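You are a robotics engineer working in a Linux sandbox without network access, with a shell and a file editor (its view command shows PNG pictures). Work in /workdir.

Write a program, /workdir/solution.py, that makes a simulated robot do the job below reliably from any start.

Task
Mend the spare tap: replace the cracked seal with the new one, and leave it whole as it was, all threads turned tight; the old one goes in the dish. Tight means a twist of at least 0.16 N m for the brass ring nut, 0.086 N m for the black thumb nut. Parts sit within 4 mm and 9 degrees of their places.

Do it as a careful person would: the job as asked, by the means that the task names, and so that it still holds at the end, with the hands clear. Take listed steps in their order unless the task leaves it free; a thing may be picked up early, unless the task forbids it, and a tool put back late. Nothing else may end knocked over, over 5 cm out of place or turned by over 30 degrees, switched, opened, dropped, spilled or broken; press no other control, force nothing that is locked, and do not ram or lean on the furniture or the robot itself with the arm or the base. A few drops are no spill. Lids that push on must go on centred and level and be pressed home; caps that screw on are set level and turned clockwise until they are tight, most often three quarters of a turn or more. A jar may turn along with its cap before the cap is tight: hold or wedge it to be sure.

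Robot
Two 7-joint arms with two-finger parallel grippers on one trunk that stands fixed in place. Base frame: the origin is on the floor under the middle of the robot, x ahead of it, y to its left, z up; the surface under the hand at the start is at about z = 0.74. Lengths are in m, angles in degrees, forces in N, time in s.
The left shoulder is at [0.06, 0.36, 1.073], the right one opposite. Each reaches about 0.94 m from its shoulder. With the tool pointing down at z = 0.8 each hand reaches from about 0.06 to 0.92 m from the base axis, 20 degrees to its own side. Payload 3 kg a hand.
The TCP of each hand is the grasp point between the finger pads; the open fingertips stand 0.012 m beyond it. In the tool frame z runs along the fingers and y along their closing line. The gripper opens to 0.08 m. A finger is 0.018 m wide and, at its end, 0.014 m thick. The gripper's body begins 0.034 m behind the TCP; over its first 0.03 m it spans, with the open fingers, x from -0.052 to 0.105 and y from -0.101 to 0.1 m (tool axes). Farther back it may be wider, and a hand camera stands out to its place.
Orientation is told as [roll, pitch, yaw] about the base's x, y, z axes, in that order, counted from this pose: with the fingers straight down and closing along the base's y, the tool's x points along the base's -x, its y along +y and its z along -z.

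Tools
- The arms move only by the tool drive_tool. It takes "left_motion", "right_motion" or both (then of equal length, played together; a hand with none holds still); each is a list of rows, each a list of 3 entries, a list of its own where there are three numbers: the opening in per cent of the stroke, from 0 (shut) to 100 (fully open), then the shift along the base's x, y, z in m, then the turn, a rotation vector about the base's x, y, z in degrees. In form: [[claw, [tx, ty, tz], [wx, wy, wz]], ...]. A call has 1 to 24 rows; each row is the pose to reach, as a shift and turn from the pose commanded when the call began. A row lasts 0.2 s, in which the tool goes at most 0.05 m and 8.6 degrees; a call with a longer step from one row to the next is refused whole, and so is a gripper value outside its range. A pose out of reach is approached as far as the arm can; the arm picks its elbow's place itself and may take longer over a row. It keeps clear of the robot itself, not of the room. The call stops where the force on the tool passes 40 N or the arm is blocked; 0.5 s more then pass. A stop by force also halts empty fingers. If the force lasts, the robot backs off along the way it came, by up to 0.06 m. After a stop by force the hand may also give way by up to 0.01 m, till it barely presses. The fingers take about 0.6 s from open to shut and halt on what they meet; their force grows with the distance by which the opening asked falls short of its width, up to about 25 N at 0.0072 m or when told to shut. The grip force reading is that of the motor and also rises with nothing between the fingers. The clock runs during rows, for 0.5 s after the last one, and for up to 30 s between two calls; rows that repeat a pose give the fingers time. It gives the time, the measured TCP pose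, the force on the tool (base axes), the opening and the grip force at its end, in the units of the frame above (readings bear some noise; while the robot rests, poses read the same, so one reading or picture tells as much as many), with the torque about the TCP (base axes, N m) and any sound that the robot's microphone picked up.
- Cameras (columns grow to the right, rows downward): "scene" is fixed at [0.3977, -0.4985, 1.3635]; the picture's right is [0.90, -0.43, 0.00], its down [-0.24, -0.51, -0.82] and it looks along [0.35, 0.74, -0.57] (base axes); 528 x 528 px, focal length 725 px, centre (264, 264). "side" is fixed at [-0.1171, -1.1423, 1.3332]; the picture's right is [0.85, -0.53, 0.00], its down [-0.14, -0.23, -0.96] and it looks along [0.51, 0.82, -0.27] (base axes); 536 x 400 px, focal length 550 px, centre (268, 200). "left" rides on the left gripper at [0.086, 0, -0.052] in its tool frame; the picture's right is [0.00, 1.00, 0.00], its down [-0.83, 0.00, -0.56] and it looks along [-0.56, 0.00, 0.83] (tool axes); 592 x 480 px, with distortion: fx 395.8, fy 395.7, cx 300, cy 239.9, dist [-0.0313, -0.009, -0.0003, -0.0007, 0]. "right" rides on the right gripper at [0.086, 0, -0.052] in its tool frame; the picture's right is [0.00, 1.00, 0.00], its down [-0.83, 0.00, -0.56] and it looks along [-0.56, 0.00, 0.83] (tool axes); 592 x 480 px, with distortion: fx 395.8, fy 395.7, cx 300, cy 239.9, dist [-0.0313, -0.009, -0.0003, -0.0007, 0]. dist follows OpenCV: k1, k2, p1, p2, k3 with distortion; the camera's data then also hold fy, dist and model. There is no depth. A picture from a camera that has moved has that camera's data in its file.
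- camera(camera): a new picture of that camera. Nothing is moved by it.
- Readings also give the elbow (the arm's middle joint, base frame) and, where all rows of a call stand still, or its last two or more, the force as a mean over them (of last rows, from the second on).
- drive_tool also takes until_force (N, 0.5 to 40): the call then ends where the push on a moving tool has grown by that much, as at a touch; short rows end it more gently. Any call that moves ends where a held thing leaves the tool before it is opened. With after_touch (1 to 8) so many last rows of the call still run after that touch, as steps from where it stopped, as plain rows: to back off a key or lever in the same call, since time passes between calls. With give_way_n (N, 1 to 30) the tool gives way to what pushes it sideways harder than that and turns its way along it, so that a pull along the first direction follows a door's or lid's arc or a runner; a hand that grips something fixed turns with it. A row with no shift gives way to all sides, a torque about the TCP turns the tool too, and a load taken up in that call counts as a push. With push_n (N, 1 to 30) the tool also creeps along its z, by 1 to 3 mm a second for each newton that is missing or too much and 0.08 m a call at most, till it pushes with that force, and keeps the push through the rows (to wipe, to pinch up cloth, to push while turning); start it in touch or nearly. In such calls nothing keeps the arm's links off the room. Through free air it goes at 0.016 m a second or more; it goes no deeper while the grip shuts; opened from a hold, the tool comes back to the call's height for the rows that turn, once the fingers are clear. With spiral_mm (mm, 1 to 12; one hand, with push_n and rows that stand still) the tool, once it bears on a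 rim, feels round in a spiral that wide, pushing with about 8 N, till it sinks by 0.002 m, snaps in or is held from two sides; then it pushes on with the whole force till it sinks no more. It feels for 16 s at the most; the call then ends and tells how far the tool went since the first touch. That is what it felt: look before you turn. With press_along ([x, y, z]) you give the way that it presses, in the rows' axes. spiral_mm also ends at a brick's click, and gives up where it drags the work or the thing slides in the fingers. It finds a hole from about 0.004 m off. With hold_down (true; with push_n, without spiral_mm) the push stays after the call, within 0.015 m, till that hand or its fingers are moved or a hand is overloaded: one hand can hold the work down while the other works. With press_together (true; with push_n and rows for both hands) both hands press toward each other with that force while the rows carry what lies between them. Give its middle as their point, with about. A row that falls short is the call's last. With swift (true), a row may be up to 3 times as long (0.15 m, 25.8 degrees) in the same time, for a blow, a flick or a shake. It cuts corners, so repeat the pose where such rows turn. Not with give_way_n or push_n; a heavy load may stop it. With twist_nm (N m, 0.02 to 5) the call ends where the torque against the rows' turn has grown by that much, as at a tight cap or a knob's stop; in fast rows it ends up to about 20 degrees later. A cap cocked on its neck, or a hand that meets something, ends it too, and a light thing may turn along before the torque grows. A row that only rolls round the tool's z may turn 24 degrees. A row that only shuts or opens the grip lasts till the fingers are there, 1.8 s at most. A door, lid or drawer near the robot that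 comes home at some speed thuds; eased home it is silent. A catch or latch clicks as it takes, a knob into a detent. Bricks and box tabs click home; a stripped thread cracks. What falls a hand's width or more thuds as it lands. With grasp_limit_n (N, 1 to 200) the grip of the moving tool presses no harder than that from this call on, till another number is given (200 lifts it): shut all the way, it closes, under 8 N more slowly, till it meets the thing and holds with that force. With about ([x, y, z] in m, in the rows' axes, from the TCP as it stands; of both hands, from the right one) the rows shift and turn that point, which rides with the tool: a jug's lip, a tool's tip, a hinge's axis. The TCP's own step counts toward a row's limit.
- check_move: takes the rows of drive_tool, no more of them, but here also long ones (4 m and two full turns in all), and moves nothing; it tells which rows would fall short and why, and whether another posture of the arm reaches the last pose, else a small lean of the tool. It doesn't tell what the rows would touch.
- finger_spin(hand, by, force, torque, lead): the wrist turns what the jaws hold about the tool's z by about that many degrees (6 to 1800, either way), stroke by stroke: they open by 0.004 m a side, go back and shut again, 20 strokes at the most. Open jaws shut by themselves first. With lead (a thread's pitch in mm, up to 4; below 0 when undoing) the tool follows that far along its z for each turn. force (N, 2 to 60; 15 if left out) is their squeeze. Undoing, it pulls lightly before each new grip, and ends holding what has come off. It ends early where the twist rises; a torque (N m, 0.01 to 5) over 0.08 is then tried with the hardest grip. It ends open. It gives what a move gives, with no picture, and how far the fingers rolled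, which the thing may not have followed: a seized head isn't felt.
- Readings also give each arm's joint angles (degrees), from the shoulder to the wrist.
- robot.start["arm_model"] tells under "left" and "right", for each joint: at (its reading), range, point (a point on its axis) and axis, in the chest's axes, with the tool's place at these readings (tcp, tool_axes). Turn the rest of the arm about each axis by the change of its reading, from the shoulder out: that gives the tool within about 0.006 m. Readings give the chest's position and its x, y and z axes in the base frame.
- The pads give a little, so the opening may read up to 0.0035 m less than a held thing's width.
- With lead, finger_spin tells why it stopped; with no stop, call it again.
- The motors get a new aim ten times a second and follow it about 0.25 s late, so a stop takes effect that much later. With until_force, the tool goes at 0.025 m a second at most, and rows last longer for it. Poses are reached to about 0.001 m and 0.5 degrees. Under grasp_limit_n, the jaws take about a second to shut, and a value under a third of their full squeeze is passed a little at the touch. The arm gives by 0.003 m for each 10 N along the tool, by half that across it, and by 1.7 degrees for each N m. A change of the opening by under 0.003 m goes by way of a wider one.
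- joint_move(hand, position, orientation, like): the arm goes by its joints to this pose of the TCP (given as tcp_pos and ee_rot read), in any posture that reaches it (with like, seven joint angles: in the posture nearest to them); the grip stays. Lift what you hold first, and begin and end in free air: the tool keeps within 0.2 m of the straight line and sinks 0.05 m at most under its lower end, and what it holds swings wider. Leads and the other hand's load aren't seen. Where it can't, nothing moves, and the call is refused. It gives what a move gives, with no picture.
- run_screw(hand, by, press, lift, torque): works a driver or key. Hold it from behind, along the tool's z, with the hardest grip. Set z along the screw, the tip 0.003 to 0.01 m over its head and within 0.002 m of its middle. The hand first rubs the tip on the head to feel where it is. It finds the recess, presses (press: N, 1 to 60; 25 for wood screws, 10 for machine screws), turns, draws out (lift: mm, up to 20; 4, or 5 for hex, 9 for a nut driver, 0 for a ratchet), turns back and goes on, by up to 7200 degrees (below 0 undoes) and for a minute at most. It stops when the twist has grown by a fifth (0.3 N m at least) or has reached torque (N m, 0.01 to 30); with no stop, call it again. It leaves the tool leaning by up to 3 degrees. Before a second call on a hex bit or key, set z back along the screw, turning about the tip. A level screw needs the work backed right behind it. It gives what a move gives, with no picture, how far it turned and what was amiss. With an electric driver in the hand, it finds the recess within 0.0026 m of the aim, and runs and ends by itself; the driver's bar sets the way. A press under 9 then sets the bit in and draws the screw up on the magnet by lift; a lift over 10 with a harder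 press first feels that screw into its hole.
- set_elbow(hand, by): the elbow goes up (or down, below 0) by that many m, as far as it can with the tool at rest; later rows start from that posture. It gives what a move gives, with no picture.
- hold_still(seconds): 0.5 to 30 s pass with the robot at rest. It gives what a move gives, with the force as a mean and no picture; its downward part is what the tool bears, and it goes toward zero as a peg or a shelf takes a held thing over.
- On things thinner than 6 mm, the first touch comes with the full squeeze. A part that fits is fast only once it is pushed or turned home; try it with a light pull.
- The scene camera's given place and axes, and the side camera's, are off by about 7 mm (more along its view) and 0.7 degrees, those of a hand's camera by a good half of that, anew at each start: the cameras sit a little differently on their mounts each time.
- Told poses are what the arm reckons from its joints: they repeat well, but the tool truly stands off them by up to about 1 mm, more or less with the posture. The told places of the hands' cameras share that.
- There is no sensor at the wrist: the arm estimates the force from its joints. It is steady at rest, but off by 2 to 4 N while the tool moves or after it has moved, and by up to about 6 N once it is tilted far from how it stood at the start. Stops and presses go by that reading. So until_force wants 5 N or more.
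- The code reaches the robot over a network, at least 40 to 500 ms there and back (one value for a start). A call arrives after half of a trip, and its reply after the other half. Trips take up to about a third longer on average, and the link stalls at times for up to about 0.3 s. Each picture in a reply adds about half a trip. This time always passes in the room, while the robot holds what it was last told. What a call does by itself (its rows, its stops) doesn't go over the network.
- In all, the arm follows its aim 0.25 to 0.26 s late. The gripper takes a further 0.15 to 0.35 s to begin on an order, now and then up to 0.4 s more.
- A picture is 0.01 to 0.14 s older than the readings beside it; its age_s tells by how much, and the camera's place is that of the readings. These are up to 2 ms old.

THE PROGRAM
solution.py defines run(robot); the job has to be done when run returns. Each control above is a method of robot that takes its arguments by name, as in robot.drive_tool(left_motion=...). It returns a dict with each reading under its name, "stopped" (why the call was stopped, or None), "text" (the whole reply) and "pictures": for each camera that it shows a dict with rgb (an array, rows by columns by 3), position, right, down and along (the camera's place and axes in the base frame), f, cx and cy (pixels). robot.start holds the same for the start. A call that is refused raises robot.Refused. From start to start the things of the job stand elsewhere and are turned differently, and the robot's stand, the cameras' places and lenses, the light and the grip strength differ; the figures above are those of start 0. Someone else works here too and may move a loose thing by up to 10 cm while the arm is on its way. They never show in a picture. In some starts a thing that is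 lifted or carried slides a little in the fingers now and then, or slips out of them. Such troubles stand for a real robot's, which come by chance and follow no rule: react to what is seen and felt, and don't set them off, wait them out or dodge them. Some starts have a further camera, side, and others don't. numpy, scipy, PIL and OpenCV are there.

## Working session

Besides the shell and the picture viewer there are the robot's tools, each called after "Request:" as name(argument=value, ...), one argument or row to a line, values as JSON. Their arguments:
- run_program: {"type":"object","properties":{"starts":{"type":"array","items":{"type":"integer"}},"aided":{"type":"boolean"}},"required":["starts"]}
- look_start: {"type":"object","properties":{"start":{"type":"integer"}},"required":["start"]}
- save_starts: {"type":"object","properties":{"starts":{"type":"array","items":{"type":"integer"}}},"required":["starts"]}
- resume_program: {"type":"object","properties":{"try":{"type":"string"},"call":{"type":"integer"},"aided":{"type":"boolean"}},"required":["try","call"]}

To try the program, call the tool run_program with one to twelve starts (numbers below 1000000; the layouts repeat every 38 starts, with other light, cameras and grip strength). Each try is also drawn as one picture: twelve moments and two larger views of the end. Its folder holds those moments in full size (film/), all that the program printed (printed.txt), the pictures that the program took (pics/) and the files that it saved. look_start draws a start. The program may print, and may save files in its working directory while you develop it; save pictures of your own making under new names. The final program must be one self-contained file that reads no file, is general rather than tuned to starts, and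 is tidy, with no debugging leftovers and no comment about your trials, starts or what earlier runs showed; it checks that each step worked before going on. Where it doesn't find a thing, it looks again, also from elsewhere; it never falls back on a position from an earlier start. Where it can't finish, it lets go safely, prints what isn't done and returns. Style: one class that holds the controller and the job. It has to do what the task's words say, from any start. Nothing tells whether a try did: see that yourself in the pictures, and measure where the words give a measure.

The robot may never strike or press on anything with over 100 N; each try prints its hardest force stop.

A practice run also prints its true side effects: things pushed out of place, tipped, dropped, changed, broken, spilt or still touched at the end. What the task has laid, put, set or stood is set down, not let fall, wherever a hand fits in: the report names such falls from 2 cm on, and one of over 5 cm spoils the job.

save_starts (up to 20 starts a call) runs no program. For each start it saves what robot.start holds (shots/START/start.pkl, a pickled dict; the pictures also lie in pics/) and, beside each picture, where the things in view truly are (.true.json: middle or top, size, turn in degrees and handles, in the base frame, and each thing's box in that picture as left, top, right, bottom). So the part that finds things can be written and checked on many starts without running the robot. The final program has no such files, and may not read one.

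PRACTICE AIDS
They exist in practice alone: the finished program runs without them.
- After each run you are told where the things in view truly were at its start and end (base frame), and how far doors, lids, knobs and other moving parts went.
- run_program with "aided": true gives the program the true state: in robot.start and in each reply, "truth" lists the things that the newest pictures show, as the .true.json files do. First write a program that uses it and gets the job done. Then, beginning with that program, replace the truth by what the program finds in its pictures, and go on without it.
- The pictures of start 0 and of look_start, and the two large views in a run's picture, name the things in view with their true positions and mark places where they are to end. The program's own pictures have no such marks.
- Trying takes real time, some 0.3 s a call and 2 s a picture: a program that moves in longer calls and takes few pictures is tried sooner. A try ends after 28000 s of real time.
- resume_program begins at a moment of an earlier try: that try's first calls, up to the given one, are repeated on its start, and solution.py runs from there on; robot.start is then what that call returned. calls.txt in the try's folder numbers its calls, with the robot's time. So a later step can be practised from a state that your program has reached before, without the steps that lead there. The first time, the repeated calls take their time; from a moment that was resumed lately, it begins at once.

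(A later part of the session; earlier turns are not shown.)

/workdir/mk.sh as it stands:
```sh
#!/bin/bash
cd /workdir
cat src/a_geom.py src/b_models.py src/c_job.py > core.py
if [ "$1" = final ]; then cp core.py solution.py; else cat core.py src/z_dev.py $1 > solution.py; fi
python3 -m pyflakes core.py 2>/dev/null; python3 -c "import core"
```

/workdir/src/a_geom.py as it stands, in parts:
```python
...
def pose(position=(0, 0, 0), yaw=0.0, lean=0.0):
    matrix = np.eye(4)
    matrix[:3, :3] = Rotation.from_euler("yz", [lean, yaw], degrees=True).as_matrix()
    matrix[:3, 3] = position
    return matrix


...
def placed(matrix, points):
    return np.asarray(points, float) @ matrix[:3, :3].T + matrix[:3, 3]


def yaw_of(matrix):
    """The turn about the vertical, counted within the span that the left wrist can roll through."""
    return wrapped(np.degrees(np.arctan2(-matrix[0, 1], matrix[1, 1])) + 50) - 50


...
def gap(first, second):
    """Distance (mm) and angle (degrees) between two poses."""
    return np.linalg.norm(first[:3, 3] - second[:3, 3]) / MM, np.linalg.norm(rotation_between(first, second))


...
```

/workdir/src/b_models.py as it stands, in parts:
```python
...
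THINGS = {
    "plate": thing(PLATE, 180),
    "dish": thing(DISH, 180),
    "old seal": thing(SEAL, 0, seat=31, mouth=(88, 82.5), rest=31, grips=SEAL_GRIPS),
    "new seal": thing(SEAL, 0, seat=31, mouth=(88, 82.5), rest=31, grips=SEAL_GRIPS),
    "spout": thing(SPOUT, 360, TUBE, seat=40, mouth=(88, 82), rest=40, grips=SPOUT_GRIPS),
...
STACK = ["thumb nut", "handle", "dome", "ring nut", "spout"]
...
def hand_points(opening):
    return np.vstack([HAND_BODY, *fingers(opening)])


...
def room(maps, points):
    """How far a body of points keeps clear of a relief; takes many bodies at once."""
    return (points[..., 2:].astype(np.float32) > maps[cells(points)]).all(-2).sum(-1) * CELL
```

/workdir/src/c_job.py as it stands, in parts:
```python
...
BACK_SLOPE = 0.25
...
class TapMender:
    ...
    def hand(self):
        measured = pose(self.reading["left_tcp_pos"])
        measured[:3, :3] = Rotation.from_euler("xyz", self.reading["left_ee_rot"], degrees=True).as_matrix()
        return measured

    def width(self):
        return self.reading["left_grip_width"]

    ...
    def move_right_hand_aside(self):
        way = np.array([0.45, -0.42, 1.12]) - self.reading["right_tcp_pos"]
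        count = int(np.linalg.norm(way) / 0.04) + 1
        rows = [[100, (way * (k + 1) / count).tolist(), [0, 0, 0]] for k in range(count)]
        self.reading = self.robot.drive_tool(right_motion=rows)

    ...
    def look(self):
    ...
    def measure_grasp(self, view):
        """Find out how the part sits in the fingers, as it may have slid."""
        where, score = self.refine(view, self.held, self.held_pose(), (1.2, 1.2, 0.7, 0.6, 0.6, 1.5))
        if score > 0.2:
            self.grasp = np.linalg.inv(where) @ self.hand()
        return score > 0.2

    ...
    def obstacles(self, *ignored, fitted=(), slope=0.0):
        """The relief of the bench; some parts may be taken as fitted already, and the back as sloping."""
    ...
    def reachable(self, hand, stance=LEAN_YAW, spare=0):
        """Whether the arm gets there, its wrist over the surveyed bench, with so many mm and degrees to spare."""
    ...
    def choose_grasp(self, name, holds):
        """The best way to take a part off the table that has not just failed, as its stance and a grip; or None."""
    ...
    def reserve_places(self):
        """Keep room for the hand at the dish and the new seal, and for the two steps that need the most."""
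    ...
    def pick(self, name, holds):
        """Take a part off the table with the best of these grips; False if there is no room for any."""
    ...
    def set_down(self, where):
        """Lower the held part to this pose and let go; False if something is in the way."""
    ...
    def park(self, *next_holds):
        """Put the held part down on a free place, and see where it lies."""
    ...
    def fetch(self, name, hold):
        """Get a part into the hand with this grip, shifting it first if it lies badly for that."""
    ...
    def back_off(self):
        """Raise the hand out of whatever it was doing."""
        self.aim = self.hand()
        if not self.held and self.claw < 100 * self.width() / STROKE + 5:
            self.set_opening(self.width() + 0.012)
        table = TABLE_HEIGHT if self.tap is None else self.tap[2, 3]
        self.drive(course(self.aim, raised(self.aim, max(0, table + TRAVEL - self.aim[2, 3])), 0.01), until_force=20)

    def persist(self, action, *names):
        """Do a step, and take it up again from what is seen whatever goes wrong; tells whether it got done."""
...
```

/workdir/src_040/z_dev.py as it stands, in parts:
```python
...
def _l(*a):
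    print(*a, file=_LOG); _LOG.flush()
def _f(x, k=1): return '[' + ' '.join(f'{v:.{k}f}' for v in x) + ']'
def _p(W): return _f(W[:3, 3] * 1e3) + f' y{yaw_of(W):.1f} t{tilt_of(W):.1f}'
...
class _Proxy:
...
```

```bash
cd /workdir && cat > src/y_grips.py <<'E'


def run(robot):
    p = _Proxy(robot); m = TapMender(p)
    rng = np.random.default_rng(int(p.start['pictures']['scene']['rgb'].sum()) % 100000)
    m.move_right_hand_aside()
    if not m.persist(m.survey): return
    m.reserve_places()
    for name in STACK:
        if not m.persist(m.remove, name): return
    m.persist(m.gather)
    def label(name, k):
        h = THINGS[name].grips[k]
        return f'{name} {k} at{_f(h.hand[:3, 3] * 1e3, 0)} y{yaw_of(h.hand):.0f} lean{Rotation.from_matrix(h.hand[:3, :3]).as_euler("ZYX", degrees=True)[1]:.0f}'
    def test(name, k):
        hold = THINGS[name].grips[k]; n0 = p.n
        try:
            if not m.pick(name, [hold]):
                _l('>> TEST', label(name, k), 'BLOCKED' if m.missed else 'NOROOM'); m.missed.clear(); return
            w = m.width(); g = m.grasp.copy(); m.measure_grasp(m.look()); d = gap(np.linalg.inv(g), np.linalg.inv(m.grasp))
            n1 = p.n
            m.park(THINGS[name].grips[0])
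            _l('>> TEST', label(name, k), f'OK w{w*1e3:.1f} off {d[0]:.1f} {d[1]:.1f} calls {n1 - n0} {p.n - n1}')
        except RuntimeError as e:
            _l('>> TEST', label(name, k), 'FAIL', e); m.missed.clear()
            m.persist(lambda: (m.back_off(), m.fetch(name, THINGS[name].grips[0]), m.park()))
    def wall(name):
        k = {'dome': 5, 'ring nut': 5, 'thumb nut': 5, 'new seal': 5}[name]; hold = THINGS[name].grips[k]
        if not m.pick(name, [hold]): return
        C = m.clutter[(m.clutter[:, 0] > m.tap[0, 3] + 0.04) & (m.clutter[:, 1] > m.tap[1, 3] + 0.1)]
        foot = np.median([C[C[:, 1] == y, 0].min() for y in np.unique(C[:, 1])]); r = np.abs(THINGS[name].model[:, :2]).max()
        for y in rng.permutation(np.arange(0.13, 0.27, 0.01)):
            where = pose((foot - r - 0.004, m.tap[1, 3] + y, m.tap[2, 3]), -yaw_of(m.grasp))
            obs = m.obstacles(name, slope=BACK_SLOPE)
            if m.reachable(where @ m.grasp) and room(obs, placed(where @ m.grasp, hand_points(hold.open))) and all(np.linalg.norm((o - where)[:2, 3]) > 0.07 for o in m.lying.values()): break
        else:
            _l('>> WALL', name, 'no place'); m.park(); return
        m.set_down(where); n0 = p.n; m.back_off()
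        ok = m.persist(m.fetch, name, THINGS[name].grips[0])
        _l('>> WALL', name, _p(where), 'foot', round(foot, 3), ok, 'calls', p.n - n0)
        if m.held: m.park(THINGS[name].grips[0])
    names = ['new seal', 'spout', 'ring nut', 'dome', 'handle', 'thumb nut', 'spout', 'handle']
    done = 0
    for _ in range(60):
        name = names[rng.integers(len(names))]; k = int(rng.integers(1, len(THINGS[name].grips)))
        if name not in m.lying or m.held or m.choose_grasp(name, [THINGS[name].grips[k]]) is None: continue
        test(name, k); done += 1
        if done == 9: break
    name = ['dome', 'ring nut', 'thumb nut', 'new seal'][rng.integers(4)]
    try: wall(name)
    except RuntimeError as e: _l('>> WALL', name, 'FAIL', e)
    m.persist(m.withdraw)
    _l('tap', _p(m.tap))
E
./mk.sh src/y_grips.py; python3 -c "import solution"
```

```text
(no output)
```

Request:
run_program(
  starts=[319,316,36,16,17,18,20,21,23,24],
  aided=true,
)

```text
start 319: the program ran to its end; ended at 901 s after 277 calls; force stops 0; side effects: none; picture: runs/041_start319/film.png
truly, at the start (base frame, m): new seal middle [0.704, 0.068, 0.744], turned 55.0 degrees; swivel spout middle [0.759, 0.163, 0.814], turned -125.0 degrees; chrome handle middle [0.761, 0.215, 0.858], turned -90.0 degrees; brass ring nut middle [0.795, 0.215, 0.832], turned -90.0 degrees; chrome dome middle [0.795, 0.215, 0.845], turned -90.0 degrees; black thumb nut middle [0.795, 0.215, 0.871], turned -90.0 degrees; cracked seal middle [0.795, 0.215, 0.775], turned -90.0 degrees; dish inside top [0.709, 0.371, 0.744], turned -126.0 degrees; short siphon middle [0.76, -0.07, 0.827], turned -90.0 degrees; air valve middle [0.64, -0.09, 0.756], turned -90.0 degrees; wooden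 valve holder middle [0.64, -0.09, 0.748], turned -90.0 degrees; dish middle [0.709, 0.371, 0.751], turned -126.0 degrees; neck gasket middle [0.635, -0.185, 0.747], turned -90.0 degrees
truly, at the end (base frame, m): new seal middle [0.796, 0.025, 0.744], turned 126.0 degrees; swivel spout middle [0.622, 0.181, 0.774], turned -121.0 degrees; chrome handle middle [0.618, 0.282, 0.746], turned -50.0 degrees; brass ring nut middle [0.605, 0.025, 0.746], turned 110.0 degrees; chrome dome middle [0.725, 0.536, 0.746], turned -155.0 degrees; black thumb nut middle [0.736, 0.484, 0.747], turned -15.0 degrees; cracked seal middle [0.795, 0.215, 0.775], turned -90.0 degrees; dish inside top [0.709, 0.371, 0.744], turned -126.0 degrees; dish middle [0.709, 0.371, 0.751], turned -126.0 degrees; flask spout middle [0.616, -0.305, 0.751], turned -170.0 degrees; red plunger middle [0.645, -0.51, 0.752], turned -90.0 degrees; pump bellows middle [0.71, -0.43, 0.76], turned -90.0 degrees
truly, parts that move: door lever turns from 0 (shut) to 40 (open) degrees: -0 at the start, -0 to -0 on the way, -0 at the end

start 316: the program ran to its end; ended at 868 s after 277 calls; force stops 0; side effects: none; picture: runs/041_start316/film.png
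truly, at the start (base frame, m): new seal middle [0.648, 0.192, 0.744], turned 140.0 degrees; swivel spout middle [0.759, 0.163, 0.814], turned -125.0 degrees; chrome handle middle [0.761, 0.215, 0.858], turned -90.0 degrees; brass ring nut middle [0.795, 0.215, 0.832], turned -90.0 degrees; chrome dome middle [0.795, 0.215, 0.845], turned -90.0 degrees; black thumb nut middle [0.795, 0.215, 0.871], turned -90.0 degrees; cracked seal middle [0.795, 0.215, 0.775], turned -90.0 degrees; dish inside top [0.688, 0.368, 0.744], turned -72.0 degrees; short siphon middle [0.76, -0.07, 0.827], turned -90.0 degrees; air valve middle [0.64, -0.09, 0.756], turned -90.0 degrees; wooden valve holder middle [0.64, -0.09, 0.748], turned -90.0 degrees; neck gasket middle [0.635, -0.185, 0.747], turned -90.0 degrees; pump chamber middle [0.725, -0.17, 0.764], turned -90.0 degrees; door lever middle [0.489, 0.872, 1.021], turned to -0.0 degrees (shut 0.0, open 40.0); flask spout middle [0.616, -0.305, 0.751], turned -170.0 degrees; wooden siphon holder middle [0.76, -0.07, 0.77], turned -90.0 degrees
truly, at the end (base frame, m): new seal middle [0.703, 0.476, 0.744], turned 150.0 degrees; swivel spout middle [0.766, 0.063, 0.774], turned -140.0 degrees; chrome handle middle [0.65, 0.079, 0.746], turned 170.0 degrees; brass ring nut middle [0.804, 0.484, 0.746], turned 30.0 degrees; chrome dome middle [0.594, 0.125, 0.746], turned 39.0 degrees; black thumb nut middle [0.795, 0.375, 0.747], turned -34.0 degrees; cracked seal middle [0.795, 0.215, 0.775], turned -90.0 degrees; dish inside top [0.688, 0.368, 0.744], turned -72.0 degrees; dish middle [0.688, 0.368, 0.751], turned -72.0 degrees; flask spout middle [0.616, -0.305, 0.751], turned -170.0 degrees; red plunger middle [0.645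, -0.51, 0.752], turned -90.0 degrees; pump bellows middle [0.71, -0.43, 0.76], turned -90.0 degrees
truly, parts that move: door lever turns from 0 (shut) to 40 (open) degrees: -0 at the start, -0 to -0 on the way, -0 at the end

start 36: the program ran to its end; ended at 945 s after 302 calls; force stops 0; side effects: none; picture: runs/041_start36/film.png
truly, at the start (base frame, m): new seal middle [0.676, 0.146, 0.744], turned 136.0 degrees; swivel spout middle [0.809, 0.163, 0.814], turned -125.0 degrees; chrome handle middle [0.811, 0.215, 0.858], turned -90.0 degrees; brass ring nut middle [0.845, 0.215, 0.832], turned -90.0 degrees; chrome dome middle [0.845, 0.215, 0.845], turned -90.0 degrees; black thumb nut middle [0.845, 0.215, 0.871], turned -90.0 degrees; cracked seal middle [0.845, 0.215, 0.775], turned -90.0 degrees; dish inside top [0.714, 0.284, 0.744], turned -83.0 degrees; short siphon middle [0.81, -0.07, 0.827], turned -90.0 degrees; air valve middle [0.69, -0.09, 0.756], turned -90.0 degrees; wooden valve holder middle [0.69, -0.09, 0.748], turned -90.0 degrees; neck gasket middle [0.685, -0.185, 0.747], turned -90.0 degrees; pump chamber middle [0.775, -0.17, 0.764], turned -90.0 degrees; wooden siphon holder middle [0.81, -0.07, 0.77], turned -90.0 degrees; flask spout middle [0.666, -0.305, 0.751], turned -170.0 degrees; small pump flask middle [0.81, -0.324, 0.817], turned -90.0 degrees
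truly, at the end (base frame, m): new seal middle [0.814, 0.384, 0.744], turned 129.0 degrees; swivel spout middle [0.784, 0.051, 0.774], turned -120.0 degrees; chrome handle middle [0.799, 0.547, 0.746], turned -130.0 degrees; brass ring nut middle [0.705, 0.515, 0.746], turned -90.0 degrees; chrome dome middle [0.644, 0.035, 0.746], turned 136.0 degrees; black thumb nut middle [0.645, 0.364, 0.747], turned -141.0 degrees; cracked seal middle [0.845, 0.215, 0.775], turned -90.0 degrees; dish inside top [0.714, 0.284, 0.744], turned -83.0 degrees; dish middle [0.714, 0.284, 0.751], turned -83.0 degrees; flask spout middle [0.666, -0.305, 0.751], turned -170.0 degrees
truly, parts that move: door lever turns from 0 (shut) to 40 (open) degrees: -0 at the start, -0 to -0 on the way, -0 at the end

start 16: the program ran to its end; ended at 929 s after 315 calls; force stops 0; side effects: none; picture: runs/041_start16/film.png
truly, at the start (base frame, m): new seal middle [0.642, 0.155, 0.744], turned -34.0 degrees; swivel spout middle [0.759, 0.063, 0.814], turned -125.0 degrees; chrome handle middle [0.761, 0.115, 0.858], turned -90.0 degrees; brass ring nut middle [0.795, 0.115, 0.832], turned -90.0 degrees; chrome dome middle [0.795, 0.115, 0.845], turned -90.0 degrees; black thumb nut middle [0.795, 0.115, 0.871], turned -90.0 degrees; cracked seal middle [0.795, 0.115, 0.775], turned -90.0 degrees; dish inside top [0.711, 0.292, 0.744], turned -72.0 degrees; short siphon middle [0.76, -0.17, 0.827], turned -90.0 degrees; air valve middle [0.64, -0.19, 0.756], turned -90.0 degrees; wooden valve holder middle [0.64, -0.19, 0.748], turned -90.0 degrees; wooden siphon holder middle [0.76, -0.17, 0.77], turned -90.0 degrees; pump chamber middle [0.725, -0.27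, 0.764], turned -90.0 degrees; neck gasket middle [0.635, -0.285, 0.747], turned -90.0 degrees; dish middle [0.711, 0.292, 0.751], turned -72.0 degrees; flask leaflet middle [0.957, -0.245, 0.883], turned -90.0 degrees
truly, at the end (base frame, m): new seal middle [0.673, 0.385, 0.744], turned -35.0 degrees; swivel spout middle [0.704, -0.046, 0.774], turned -100.0 degrees; chrome handle middle [0.619, 0.223, 0.746], turned -49.0 degrees; brass ring nut middle [0.624, -0.025, 0.746], turned -10.0 degrees; chrome dome middle [0.774, 0.435, 0.746], turned -70.0 degrees; black thumb nut middle [0.85, 0.294, 0.747], turned -49.0 degrees; cracked seal middle [0.795, 0.115, 0.775], turned -90.0 degrees; dish inside top [0.711, 0.292, 0.744], turned -72.0 degrees; dish middle [0.711, 0.292, 0.751], turned -72.0 degrees; flask spout middle [0.616, -0.405, 0.751], turned -170.0 degrees; neck gasket middle [0.635, -0.285, 0.747], turned -90.0 degrees; small pump flask middle [0.76, -0.423, 0.817], turned -90.0 degrees
truly, parts that move: door lever turns from 0 (shut) to 40 (open) degrees: -0 at the start, -0 to -0 on the way, -0 at the end
  there is no room to take hold of the thumb nut
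  there is no room to take hold of the thumb nut
  there is no room to take hold of the thumb nut
  there is no room to take hold of the thumb nut
  there is no room to take hold of the thumb nut
  there is no room to take hold of the thumb nut

start 17: the program ran to its end; ended at 937 s after 279 calls; force stops 0; side effects: none; picture: runs/041_start17/film.png
truly, at the start (base frame, m): new seal middle [0.699, 0.102, 0.744], turned -89.0 degrees; swivel spout middle [0.759, 0.113, 0.814], turned -125.0 degrees; chrome handle middle [0.761, 0.165, 0.858], turned -90.0 degrees; brass ring nut middle [0.795, 0.165, 0.832], turned -90.0 degrees; chrome dome middle [0.795, 0.165, 0.845], turned -90.0 degrees; black thumb nut middle [0.795, 0.165, 0.871], turned -90.0 degrees; cracked seal middle [0.795, 0.165, 0.775], turned -90.0 degrees; dish inside top [0.679, 0.278, 0.744], turned 23.0 degrees; air valve middle [0.64, -0.14, 0.756], turned -90.0 degrees; wooden valve holder middle [0.64, -0.14, 0.748], turned -90.0 degrees; short siphon middle [0.76, -0.12, 0.827], turned -90.0 degrees; dish middle [0.679, 0.278, 0.751], turned 23.0 degrees; neck gasket middle [0.635, -0.235, 0.747], turned -90.0 degrees
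truly, at the end (base frame, m): new seal middle [0.725, 0.384, 0.744], turned 108.0 degrees; swivel spout middle [0.725, -0.01, 0.774], turned -119.0 degrees; chrome handle middle [0.639, 0.197, 0.746], turned -130.0 degrees; brass ring nut middle [0.594, 0.125, 0.746], turned 170.0 degrees; chrome dome middle [0.594, -0.015, 0.746], turned -67.0 degrees; black thumb nut middle [0.605, 0.485, 0.747], turned 135.0 degrees; cracked seal middle [0.795, 0.165, 0.775], turned -90.0 degrees; dish inside top [0.679, 0.278, 0.744], turned 23.0 degrees; dish middle [0.679, 0.278, 0.751], turned 23.0 degrees; flask spout middle [0.616, -0.355, 0.751], turned -170.0 degrees; red plunger middle [0.645, -0.56, 0.752], turned -90.0 degrees; small pump flask middle [0.76, -0.373, 0.817], turned -90.0 degrees; pump bellows middle [0.71, -0.48, 0.76], turned -90.0 degrees
truly, parts that move: door lever turns from 0 (shut) to 40 (open) degrees: -0 at the start, -0 to -0 on the way, -0 at the end

start 18: the program ran to its end; ended at 851 s after 236 calls; force stops 0; side effects: none; picture: runs/041_start18/film.png
truly, at the start (base frame, m): new seal middle [0.663, 0.008, 0.744], turned -149.0 degrees; swivel spout middle [0.759, 0.113, 0.814], turned -125.0 degrees; chrome handle middle [0.761, 0.165, 0.858], turned -90.0 degrees; brass ring nut middle [0.795, 0.165, 0.832], turned -90.0 degrees; chrome dome middle [0.795, 0.165, 0.845], turned -90.0 degrees; black thumb nut middle [0.795, 0.165, 0.871], turned -90.0 degrees; cracked seal middle [0.795, 0.165, 0.775], turned -90.0 degrees; dish inside top [0.798, 0.362, 0.744], turned -102.0 degrees; short siphon middle [0.76, -0.12, 0.827], turned -90.0 degrees; air valve middle [0.64, -0.14, 0.756],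 turned -90.0 degrees; pump chamber middle [0.725, -0.22, 0.764], turned -90.0 degrees; small pump flask middle [0.76, -0.374, 0.817], turned -90.0 degrees; neck gasket middle [0.635, -0.235, 0.747], turned -90.0 degrees; wooden valve holder middle [0.64, -0.14, 0.748], turned -90.0 degrees; wooden siphon holder middle [0.76, -0.12, 0.77], turned -90.0 degrees; flask leaflet middle [0.957, -0.195, 0.883], turned -90.0 degrees
truly, at the end (base frame, m): new seal middle [0.653, 0.226, 0.744], turned -104.0 degrees; swivel spout middle [0.647, 0.445, 0.774], turned -140.0 degrees; chrome handle middle [0.619, 0.146, 0.746], turned -130.0 degrees; brass ring nut middle [0.605, 0.075, 0.746], turned -70.0 degrees; chrome dome middle [0.794, 0.485, 0.746], turned -125.0 degrees; black thumb nut middle [0.675, 0.345, 0.747], turned -51.0 degrees; cracked seal middle [0.795, 0.165, 0.775], turned -90.0 degrees; dish inside top [0.798, 0.362, 0.744], turned -102.0 degrees; flask spout middle [0.616, -0.355, 0.751], turned -170.0 degrees; dish middle [0.798, 0.362, 0.751], turned -102.0 degrees; red plunger middle [0.645, -0.56, 0.752], turned -90.0 degrees; small pump flask middle [0.76, -0.374, 0.817], turned -90.0 degrees; pump bellows middle [0.71, -0.48, 0.76], turned -90.0 degrees

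start 20: the program ran to its end; ended at 785 s after 244 calls; force stops 0; side effects: none; picture: runs/041_start20/film.png
truly, at the start (base frame, m): new seal middle [0.661, 0.22, 0.744], turned -159.0 degrees; swivel spout middle [0.759, 0.113, 0.814], turned -125.0 degrees; chrome handle middle [0.761, 0.165, 0.858], turned -90.0 degrees; brass ring nut middle [0.795, 0.165, 0.832], turned -90.0 degrees; chrome dome middle [0.795, 0.165, 0.845], turned -90.0 degrees; black thumb nut middle [0.795, 0.165, 0.871], turned -90.0 degrees; cracked seal middle [0.795, 0.165, 0.775], turned -90.0 degrees; dish inside top [0.797, 0.363, 0.744], turned -106.0 degrees; short siphon middle [0.76, -0.12, 0.827], turned -90.0 degrees; air valve middle [0.64, -0.14, 0.756], turned -90.0 degrees; wooden valve holder middle [0.64, -0.14, 0.748], turned -90.0 degrees; wooden siphon holder middle [0.76, -0.12, 0.77], turned -90.0 degrees; pump chamber middle [0.725, -0.22, 0.764], turned -90.0 degrees; neck gasket middle [0.635, -0.235, 0.747], turned -90.0 degrees
truly, at the end (base frame, m): new seal middle [0.663, 0.315, 0.744], turned -159.0 degrees; swivel spout middle [0.68, 0.013, 0.774], turned -102.0 degrees; chrome handle middle [0.588, 0.21, 0.746], turned -170.0 degrees; brass ring nut middle [0.645, 0.135, 0.746], turned 10.0 degrees; chrome dome middle [0.694, 0.455, 0.746], turned -90.0 degrees; black thumb nut middle [0.715, 0.265, 0.747], turned 15.0 degrees; cracked seal middle [0.795, 0.165, 0.775], turned -90.0 degrees; dish inside top [0.797, 0.363, 0.744], turned -106.0 degrees; flask spout middle [0.616, -0.355, 0.751], turned -170.0 degrees; dish middle [0.797, 0.363, 0.751], turned -106.0 degrees; red plunger middle [0.645, -0.56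, 0.752], turned -90.0 degrees; small pump flask middle [0.76, -0.373, 0.817], turned -90.0 degrees; pump bellows middle [0.71, -0.48, 0.76], turned -90.0 degrees
truly, parts that move: door lever turns from 0 (shut) to 40 (open) degrees: -0 at the start, -0 to -0 on the way, -0 at the end

start 21: the program ran to its end; ended at 852 s after 248 calls; force stops 0; side effects: none; picture: runs/041_start21/film.png
truly, at the start (base frame, m): new seal middle [0.657, -0.009, 0.744], turned 147.0 degrees; swivel spout middle [0.759, 0.113, 0.814], turned -125.0 degrees; chrome handle middle [0.761, 0.165, 0.858], turned -90.0 degrees; brass ring nut middle [0.795, 0.165, 0.832], turned -90.0 degrees; chrome dome middle [0.795, 0.165, 0.845], turned -90.0 degrees; black thumb nut middle [0.795, 0.165, 0.871], turned -90.0 degrees; cracked seal middle [0.795, 0.165, 0.775], turned -90.0 degrees; dish inside top [0.78, 0.31, 0.744], turned -89.0 degrees; air valve middle [0.64, -0.14, 0.756], turned -90.0 degrees; wooden valve holder middle [0.64, -0.14, 0.748], turned -90.0 degrees; short siphon middle [0.76, -0.12, 0.827], turned -90.0 degrees; dish middle [0.78, 0.31, 0.751], turned -89.0 degrees; neck gasket middle [0.635, -0.235, 0.747], turned -90.0 degrees
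truly, at the end (base frame, m): new seal middle [0.723, 0.054, 0.744], turned -143.0 degrees; swivel spout middle [0.713, 0.486, 0.774], turned 178.0 degrees; chrome handle middle [0.652, 0.176, 0.746], turned -109.0 degrees; brass ring nut middle [0.685, 0.415, 0.746], turned 170.0 degrees; chrome dome middle [0.625, 0.095, 0.746], turned -90.0 degrees; black thumb nut middle [0.654, 0.235, 0.747], turned -54.0 degrees; cracked seal middle [0.795, 0.165, 0.775], turned -90.0 degrees; dish inside top [0.78, 0.31, 0.744], turned -89.0 degrees; flask spout middle [0.616, -0.355, 0.751], turned -170.0 degrees; dish middle [0.78, 0.31, 0.751], turned -89.0 degrees; red plunger middle [0.645, -0.56, 0.752], turned -90.0 degrees; small pump flask middle [0.76, -0.373, 0.817], turned -90.0 degrees; pump bellows middle [0.71, -0.48, 0.76], turned -90.0 degrees
truly, parts that move: door lever turns from 0 (shut) to 40 (open) degrees: -0 at the start, -0 to -0 on the way, -0 at the end

start 23: the program ran to its end; ended at 866 s after 251 calls; force stops 0; side effects: none; picture: runs/041_start23/film.png
truly, at the start (base frame, m): new seal middle [0.606, -0.002, 0.744], turned -41.0 degrees; swivel spout middle [0.759, 0.063, 0.814], turned -125.0 degrees; chrome handle middle [0.761, 0.115, 0.858], turned -90.0 degrees; brass ring nut middle [0.795, 0.115, 0.832], turned -90.0 degrees; chrome dome middle [0.795, 0.115, 0.845], turned -90.0 degrees; black thumb nut middle [0.795, 0.115, 0.871], turned -90.0 degrees; cracked seal middle [0.795, 0.115, 0.775], turned -90.0 degrees; dish inside top [0.792, 0.273, 0.744], turned -91.0 degrees; short siphon middle [0.76, -0.17, 0.827], turned -90.0 degrees; air valve middle [0.64, -0.19, 0.756], turned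 -90.0 degrees; wooden valve holder middle [0.64, -0.19, 0.748], turned -90.0 degrees; wooden siphon holder middle [0.76, -0.17, 0.77], turned -90.0 degrees; pump chamber middle [0.725, -0.27, 0.764], turned -90.0 degrees; neck gasket middle [0.635, -0.285, 0.747], turned -90.0 degrees; dish middle [0.792, 0.273, 0.751], turned -91.0 degrees; flask leaflet middle [0.957, -0.245, 0.883], turned -90.0 degrees
truly, at the end (base frame, m): new seal middle [0.644, 0.176, 0.744], turned -122.0 degrees; swivel spout middle [0.733, -0.049, 0.774], turned -120.0 degrees; chrome handle middle [0.628, 0.09, 0.752], turned -179.0 degrees; brass ring nut middle [0.795, 0.425, 0.746], turned -30.0 degrees; chrome dome middle [0.645, 0.345, 0.746], turned 57.0 degrees; black thumb nut middle [0.674, 0.295, 0.747], turned -35.0 degrees; cracked seal middle [0.795, 0.115, 0.775], turned -90.0 degrees; dish inside top [0.792, 0.273, 0.744], turned -91.0 degrees; flask spout middle [0.616, -0.405, 0.751], turned -170.0 degrees; dish middle [0.792, 0.273, 0.751], turned -91.0 degrees; neck gasket middle [0.635, -0.285, 0.747], turned -90.0 degrees; small pump flask middle [0.76, -0.423, 0.817], turned -90.0 degrees
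truly, parts that move: door lever turns from 0 (shut) to 40 (open) degrees: -0 at the start, -0 to -0 on the way, -0 at the end
  there is no free place for the handle
  there is no free place for the handle
  there is no free place for the handle
  there is no free place for the handle
  there is no free place for the handle
  there is no free place for the handle

start 24: the program ran to its end; ended at 882 s after 277 calls; force stops 0; side effects: none; picture: runs/041_start24/film.png
truly, at the start (base frame, m): new seal middle [0.744, -0.083, 0.744], turned -39.0 degrees; swivel spout middle [0.759, 0.063, 0.814], turned -125.0 degrees; chrome handle middle [0.761, 0.115, 0.858], turned -90.0 degrees; brass ring nut middle [0.795, 0.115, 0.832], turned -90.0 degrees; chrome dome middle [0.795, 0.115, 0.845], turned -90.0 degrees; black thumb nut middle [0.795, 0.115, 0.871], turned -90.0 degrees; cracked seal middle [0.795, 0.115, 0.775], turned -90.0 degrees; dish inside top [0.644, 0.169, 0.744], turned 62.0 degrees; short siphon middle [0.76, -0.17, 0.827], turned -90.0 degrees; air valve middle [0.64, -0.19, 0.756], turned -90.0 degrees; neck gasket middle [0.635, -0.285, 0.747], turned -90.0 degrees; wooden valve holder middle [0.64, -0.19, 0.748], turned -90.0 degrees; pump chamber middle [0.725, -0.27, 0.764], turned -90.0 degrees; small pump flask middle [0.76, -0.424, 0.817], turned -90.0 degrees; flask spout middle [0.616, -0.405, 0.751], turned -170.0 degrees; wooden siphon holder middle [0.76, -0.17, 0.77], turned -90.0 degrees
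truly, at the end (base frame, m): new seal middle [0.744, -0.083, 0.744], turned -39.0 degrees; swivel spout middle [0.612, -0.047, 0.774], turned -101.0 degrees; chrome handle middle [0.631, 0.418, 0.746], turned 170.0 degrees; brass ring nut middle [0.714, 0.434, 0.746], turned 150.0 degrees; chrome dome middle [0.594, 0.305, 0.746], turned -116.0 degrees; black thumb nut middle [0.754, 0.396, 0.747], turned -70.0 degrees; cracked seal middle [0.795, 0.115, 0.775], turned -90.0 degrees; dish inside top [0.644, 0.169, 0.744], turned 62.0 degrees; dish middle [0.644, 0.169, 0.751], turned 62.0 degrees; flask spout middle [0.616, -0.405, 0.751], turned -170.0 degrees; neck gasket middle [0.635, -0.285, 0.747], turned -90.0 degrees; small pump flask middle [0.76, -0.424, 0.817], turned -90.0 degrees
truly, parts that move: door lever turns from 0 (shut) to 40 (open) degrees: -0 at the start, -0 to -0 on the way, -0 at the end
```

```bash
cd /workdir; ls; ls runs | tail -12; grep ">> TEST\|>> WALL" runs/041_*/log.txt | cut -c1-220
```

```text
a.pkl
a.txt
b.pkl
b.txt
base.py
base2.py
cal.pkl
cal1.pkl
core.py
corr1.npy
drops.py
e1.py
e10.py
e11.py
e12.py
e13.py
e14.py
e15.py
e16.py
e17.py
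e18.py
e19.py
e2.py
e3.py
e4.py
e5.py
e6.py
e7.py
e8.py
e9.py
final_040.py
geo.py
hv.pkl
kin.py
lg.sh
log.txt
m.png
mapv.py
mk.sh
mont.py
o1.txt
o2.txt
pics
pv.py
rec.py
replay.py
rot.py
runs
scores.py
shots
slides.py
solution.py
src
src_030
src_032
src_034
src_038
src_039
src_040
start0
sub.py
summ.py
t1.py
t10.py
t11.py
t12.py
t13.py
t14.py
t15.py
t16.py
t17.py
t18.py
t19.py
t2.py
t20.py
t21.py
t22.py
t23.py
t24.py
t25.py
t26.py
t27.py
t28.py
t3.py
t4.py
t5.py
t6.py
t7.py
t8.py
t9.py
tmp.png
tv.pkl
v
vt.py
040_start318
040_start319
041_start16
041_start17
041_start18
041_start20
041_start21
041_start23
041_start24
041_start316
041_start319
041_start36
runs/041_start16/log.txt:>> TEST thumb nut 1 at[0 0 14] y0 lean0 FAIL the fingers shut at 0 mm, not on the thumb nut
runs/041_start16/log.txt:>> TEST spout 29 at[22 -3 48] y90 lean-22 OK w7.3 off 1.2 0.8 calls 7 7
runs/041_start16/log.txt:>> TEST new seal 16 at[0 22 16] y0 lean0 OK w5.9 off 1.4 0.3 calls 7 7
runs/041_start16/log.txt:>> TEST handle 47 at[70 0 16] y0 lean30 OK w15.3 off 0.6 0.3 calls 8 7
runs/041_start16/log.txt:>> TEST handle 43 at[67 0 16] y0 lean15 OK w15.3 off 0.5 0.7 calls 7 7
runs/041_start16/log.txt:>> TEST handle 35 at[33 0 16] y0 lean-15 OK w15.3 off 1.4 0.3 calls 7 7
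runs/041_start16/log.txt:>> TEST spout 15 at[39 0 26] y0 lean-15 OK w16.4 off 1.3 0.5 calls 7 7
runs/041_start16/log.txt:>> TEST dome 7 at[0 17 14] y-180 lean0 OK w12.4 off 1.3 0.2 calls 7 7
runs/041_start16/log.txt:>> TEST handle 41 at[65 0 14] y0 lean0 OK w15.5 off 0.8 1.0 calls 11 7
runs/041_start16/log.txt:>> WALL thumb nut [850.0 295.8 740.8] y-0.1 t0.0 foot 0.865 False calls 55
runs/041_start17/log.txt:>> TEST dome 3 at[-2 0 16] y0 lean-15 OK w45.9 off 1.0 0.2 calls 7 7
runs/041_start17/log.txt:>> TEST dome 3 at[-2 0 16] y0 lean-15 OK w45.9 off 0.8 0.2 calls 7 7
runs/041_start17/log.txt:>> TEST new seal 6 at[0 22 14] y0 lean0 OK w6.2 off 1.9 0.5 calls 8 8
runs/041_start17/log.txt:>> TEST thumb nut 3 at[-2 0 17] y0 lean-15 OK w20.0 off 0.9 0.1 calls 7 7
runs/041_start17/log.txt:>> TEST handle 8 at[-2 0 16] y-180 lean15 OK w27.0 off 1.0 0.8 calls 7 7
runs/041_start17/log.txt:>> TEST thumb nut 3 at[-2 0 17] y0 lean-15 OK w20.0 off 1.0 0.1 calls 7 7
runs/041_start17/log.txt:>> TEST dome 6 at[0 17 14] y0 lean0 OK w12.4 off 0.6 0.1 calls 7 7
runs/041_start17/log.txt:>> TEST thumb nut 4 at[4 0 17] y0 lean30 OK w20.0 off 0.6 0.1 calls 8 8
runs/041_start17/log.txt:>> TEST thumb nut 4 at[4 0 17] y0 lean30 OK w20.0 off 1.0 0.1 calls 7 7
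runs/041_start17/log.txt:>> WALL new seal [830.4 434.1 740.2] y0.1 t0.0 foot 0.859 True calls 22
runs/041_start18/log.txt:>> TEST handle 6 at[0 0 14] y-150 lean0 OK w27.1 off 1.5 2.3 calls 7 7
runs/041_start18/log.txt:>> TEST spout 20 at[44 -0 26] y-180 lean-22 BLOCKED
runs/041_start18/log.txt:>> TEST dome 5 at[-3 0 16] y0 lean-22 OK w45.4 off 1.5 0.3 calls 7 7
runs/041_start18/log.txt:>> TEST spout 25 at[22 -2 48] y90 lean-15 OK w7.0 off 1.5 2.4 calls 7 7
runs/041_start18/log.txt:>> TEST new seal 17 at[0 22 16] y-180 lean0 OK w5.8 off 1.4 0.6 calls 7 7
runs/041_start18/log.txt:>> TEST new seal 14 at[-3 22 16] y0 lean-22 OK w5.8 off 0.7 1.0 calls 7 7
runs/041_start18/log.txt:>> TEST ring nut 7 at[0 20 14] y-180 lean0 OK w3.7 off 1.3 0.2 calls 7 7
runs/041_start18/log.txt:>> TEST thumb nut 1 at[0 0 14] y0 lean0 OK w20.1 off 0.8 0.1 calls 7 7
runs/041_start18/log.txt:>> TEST spout 14 at[39 0 26] y-180 lean15 OK w16.4 off 0.0 0.0 calls 7 7
runs/041_start18/log.txt:>> WALL ring nut no place
runs/041_start20/log.txt:>> TEST new seal 6 at[0 22 14] y0 lean0 OK w6.4 off 0.8 0.3 calls 7 7
runs/041_start20/log.txt:>> TEST dome 1 at[0 0 14] y0 lean0 OK w46.2 off 0.9 0.3 calls 7 7
runs/041_start20/log.txt:>> TEST spout 25 at[22 -2 48] y90 lean-15 OK w7.3 off 2.0 0.8 calls 7 7
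runs/041_start20/log.txt:>> TEST thumb nut 5 at[-3 0 17] y0 lean-22 OK w20.2 off 0.4 0.1 calls 7 7
runs/041_start20/log.txt:>> TEST new seal 14 at[-3 22 16] y0 lean-22 OK w5.9 off 0.7 1.4 calls 7 7
runs/041_start20/log.txt:>> TEST dome 1 at[0 0 14] y0 lean0 OK w46.2 off 0.3 0.3 calls 7 7
runs/041_start20/log.txt:>> TEST handle 30 at[3 2 16] y-150 lean-22 OK w27.1 off 0.6 2.8 calls 7 7
runs/041_start20/log.txt:>> TEST thumb nut 5 at[-3 0 17] y0 lean-22 OK w20.0 off 0.6 0.1 calls 7 7
runs/041_start20/log.txt:>> TEST dome 2 at[2 0 16] y0 lean15 OK w46.0 off 0.5 0.2 calls 7 7
runs/041_start20/log.txt:>> WALL ring nut no place
runs/041_start21/log.txt:>> TEST new seal 15 at[3 22 16] y-180 lean-22 OK w6.0 off 1.5 1.4 calls 7 7
runs/041_start21/log.txt:>> TEST handle 6 at[0 0 14] y-150 lean0 OK w27.3 off 1.2 0.9 calls 7 7
runs/041_start21/log.txt:>> TEST spout 6 at[57 -0 34] y-180 lean-15 OK w16.9 off 0.0 0.0 calls 7 7
runs/041_start21/log.txt:>> TEST handle 14 at[2 -0 16] y-180 lean-15 OK w27.0 off 0.8 0.9 calls 7 7
runs/041_start21/log.txt:>> TEST spout 21 at[22 0 46] y90 lean0 OK w7.0 off 1.4 1.0 calls 7 7
runs/041_start21/log.txt:>> TEST ring nut 4 at[4 0 16] y0 lean30 OK w44.5 off 0.9 0.6 calls 8 7
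runs/041_start21/log.txt:>> TEST handle 42 at[65 0 14] y-180 lean0 OK w15.6 off 0.2 0.9 calls 7 7
runs/041_start21/log.txt:>> TEST spout 11 at[41 0 24] y0 lean0 OK w16.6 off 1.7 0.9 calls 7 7
runs/041_start21/log.txt:>> TEST handle 19 at[4 0 16] y0 lean30 OK w27.0 off 0.3 0.3 calls 7 7
runs/041_start21/log.txt:>> WALL new seal no place
runs/041_start23/log.txt:>> TEST dome 3 at[-2 0 16] y0 lean-15 OK w45.4 off 1.0 0.2 calls 7 7
runs/041_start23/log.txt:>> TEST new seal 9 at[-2 22 16] y-180 lean15 OK w6.1 off 0.8 0.2 calls 7 7
runs/041_start23/log.txt:>> TEST dome 5 at[-3 0 16] y0 lean-22 OK w45.4 off 0.7 0.1 calls 7 7
runs/041_start23/log.txt:>> TEST handle 34 at[33 0 16] y-180 lean15 OK w15.1 off 0.4 0.2 calls 7 7
runs/041_start23/log.txt:>> TEST handle 35 at[33 0 16] y0 lean-15 OK w15.5 off 0.8 0.4 calls 8 8
runs/041_start23/log.txt:>> TEST dome 5 at[-3 0 16] y0 lean-22 OK w45.7 off 0.5 0.1 calls 7 7
runs/041_start23/log.txt:>> TEST handle 38 at[30 0 16] y-180 lean30 FAIL there is no free place for the handle
runs/041_start23/log.txt:>> WALL dome [857.3 346.0 740.8] y0.2 t0.0 foot 0.885 True calls 21
runs/041_start24/log.txt:>> TEST ring nut 1 at[0 0 14] y0 lean0 OK w44.2 off 0.9 0.3 calls 7 7
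runs/041_start24/log.txt:>> TEST spout 3 at[57 0 34] y0 lean15 OK w16.9 off 1.4 0.4 calls 7 7
runs/041_start24/log.txt:>> TEST handle 24 at[-4 -2 16] y-150 lean30 OK w27.0 off 0.7 0.8 calls 7 7
runs/041_start24/log.txt:>> TEST dome 5 at[-3 0 16] y0 lean-22 OK w45.5 off 0.5 0.4 calls 7 7
runs/041_start24/log.txt:>> TEST spout 24 at[22 -2 48] y-90 lean15 OK w7.0 off 1.6 2.1 calls 10 7
runs/041_start24/log.txt:>> TEST thumb nut 5 at[-3 0 17] y0 lean-22 OK w20.0 off 1.1 0.3 calls 7 7
runs/041_start24/log.txt:>> TEST spout 27 at[22 4 48] y90 lean30 OK w7.5 off 2.1 1.7 calls 7 7
runs/041_start24/log.txt:>> TEST dome 2 at[2 0 16] y0 lean15 OK w45.5 off 1.0 0.2 calls 7 7
runs/041_start24/log.txt:>> TEST dome 1 at[0 0 14] y0 lean0 OK w46.0 off 1.0 0.4 calls 7 7
runs/041_start24/log.txt:>> WALL thumb nut [861.2 365.1 740.3] y0.1 t0.0 foot 0.876 True calls 21
runs/041_start316/log.txt:>> TEST new seal 6 at[0 22 14] y0 lean0 OK w6.2 off 0.9 0.6 calls 7 7
runs/041_start316/log.txt:>> TEST spout 4 at[53 0 34] y-180 lean15 OK w16.8 off 0.0 0.0 calls 9 7
runs/041_start316/log.txt:>> TEST spout 1 at[55 0 32] y0 lean0 OK w16.8 off 1.1 0.4 calls 8 7
runs/041_start316/log.txt:>> TEST new seal 1 at[0 0 14] y0 lean0 OK w48.8 off 0.8 0.5 calls 8 7
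runs/041_start316/log.txt:>> TEST new seal 16 at[0 22 16] y0 lean0 OK w5.9 off 2.0 1.0 calls 7 7
runs/041_start316/log.txt:>> TEST spout 2 at[55 0 32] y-180 lean0 OK w16.8 off 0.0 0.0 calls 7 7
runs/041_start316/log.txt:>> TEST dome 4 at[4 0 16] y0 lean30 OK w45.2 off 1.3 0.2 calls 8 7
runs/041_start316/log.txt:>> TEST ring nut 2 at[2 0 16] y0 lean15 OK w44.5 off 0.6 0.1 calls 7 7
runs/041_start316/log.txt:>> TEST dome 2 at[2 0 16] y0 lean15 OK w45.6 off 1.5 0.4 calls 7 7
runs/041_start316/log.txt:>> WALL ring nut [855.1 445.2 740.6] y0.1 t0.0 foot 0.885 True calls 21
runs/041_start319/log.txt:>> TEST thumb nut 6 at[5 0 17] y0 lean50 OK w20.1 off 1.0 0.1 calls 8 7
runs/041_start319/log.txt:>> TEST spout 5 at[53 0 34] y0 lean-15 OK w16.7 off 1.1 0.2 calls 8 7
runs/041_start319/log.txt:>> TEST dome 4 at[4 0 16] y0 lean30 OK w45.2 off 0.9 0.1 calls 7 7
runs/041_start319/log.txt:>> TEST spout 29 at[22 -3 48] y90 lean-22 OK w7.1 off 2.0 1.4 calls 7 7
runs/041_start319/log.txt:>> TEST ring nut 15 at[3 20 16] y-180 lean-22 OK w3.7 off 0.8 0.1 calls 7 7
runs/041_start319/log.txt:>> TEST new seal 6 at[0 22 14] y0 lean0 OK w6.1 off 0.6 0.8 calls 7 7
runs/041_start319/log.txt:>> TEST spout 29 at[22 -3 48] y90 lean-22 OK w7.1 off 1.3 1.1 calls 7 7
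runs/041_start319/log.txt:>> TEST spout 23 at[22 2 48] y90 lean15 OK w7.1 off 2.0 0.7 calls 7 7
runs/041_start319/log.txt:>> TEST new seal 11 at[2 22 16] y-180 lean-15 OK w5.8 off 1.2 1.6 calls 7 7
runs/041_start319/log.txt:>> WALL new seal [835.4 365.2 740.5] y0.3 t0.0 foot 0.864 True calls 22
runs/041_start36/log.txt:>> TEST new seal 7 at[0 22 14] y-180 lean0 FAIL the fingers shut at 0 mm, not on the new seal
runs/041_start36/log.txt:>> TEST new seal 7 at[0 22 14] y-180 lean0 OK w6.1 off 2.2 0.4 calls 8 7
runs/041_start36/log.txt:>> TEST ring nut 11 at[2 20 16] y-180 lean-15 OK w3.8 off 1.4 0.7 calls 7 7
runs/041_start36/log.txt:>> TEST dome 2 at[2 0 16] y0 lean15 OK w45.5 off 1.4 0.1 calls 8 8
runs/041_start36/log.txt:>> TEST thumb nut 4 at[4 0 17] y0 lean30 OK w20.3 off 1.3 0.1 calls 8 8
runs/041_start36/log.txt:>> TEST ring nut 12 at[4 20 16] y0 lean30 OK w3.8 off 2.7 0.5 calls 7 7
runs/041_start36/log.txt:>> TEST new seal 12 at[4 22 16] y0 lean30 OK w5.5 off 4.9 2.2 calls 7 7
runs/041_start36/log.txt:>> TEST dome 2 at[2 0 16] y0 lean15 OK w45.5 off 0.9 0.2 calls 7 7
runs/041_start36/log.txt:>> TEST handle 50 at[68 -0 16] y-180 lean-22 OK w15.4 off 0.7 0.1 calls 7 7
runs/041_start36/log.txt:>> WALL dome [908.5 355.1 740.2] y0.1 t0.0 foot 0.936 True calls 21
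```

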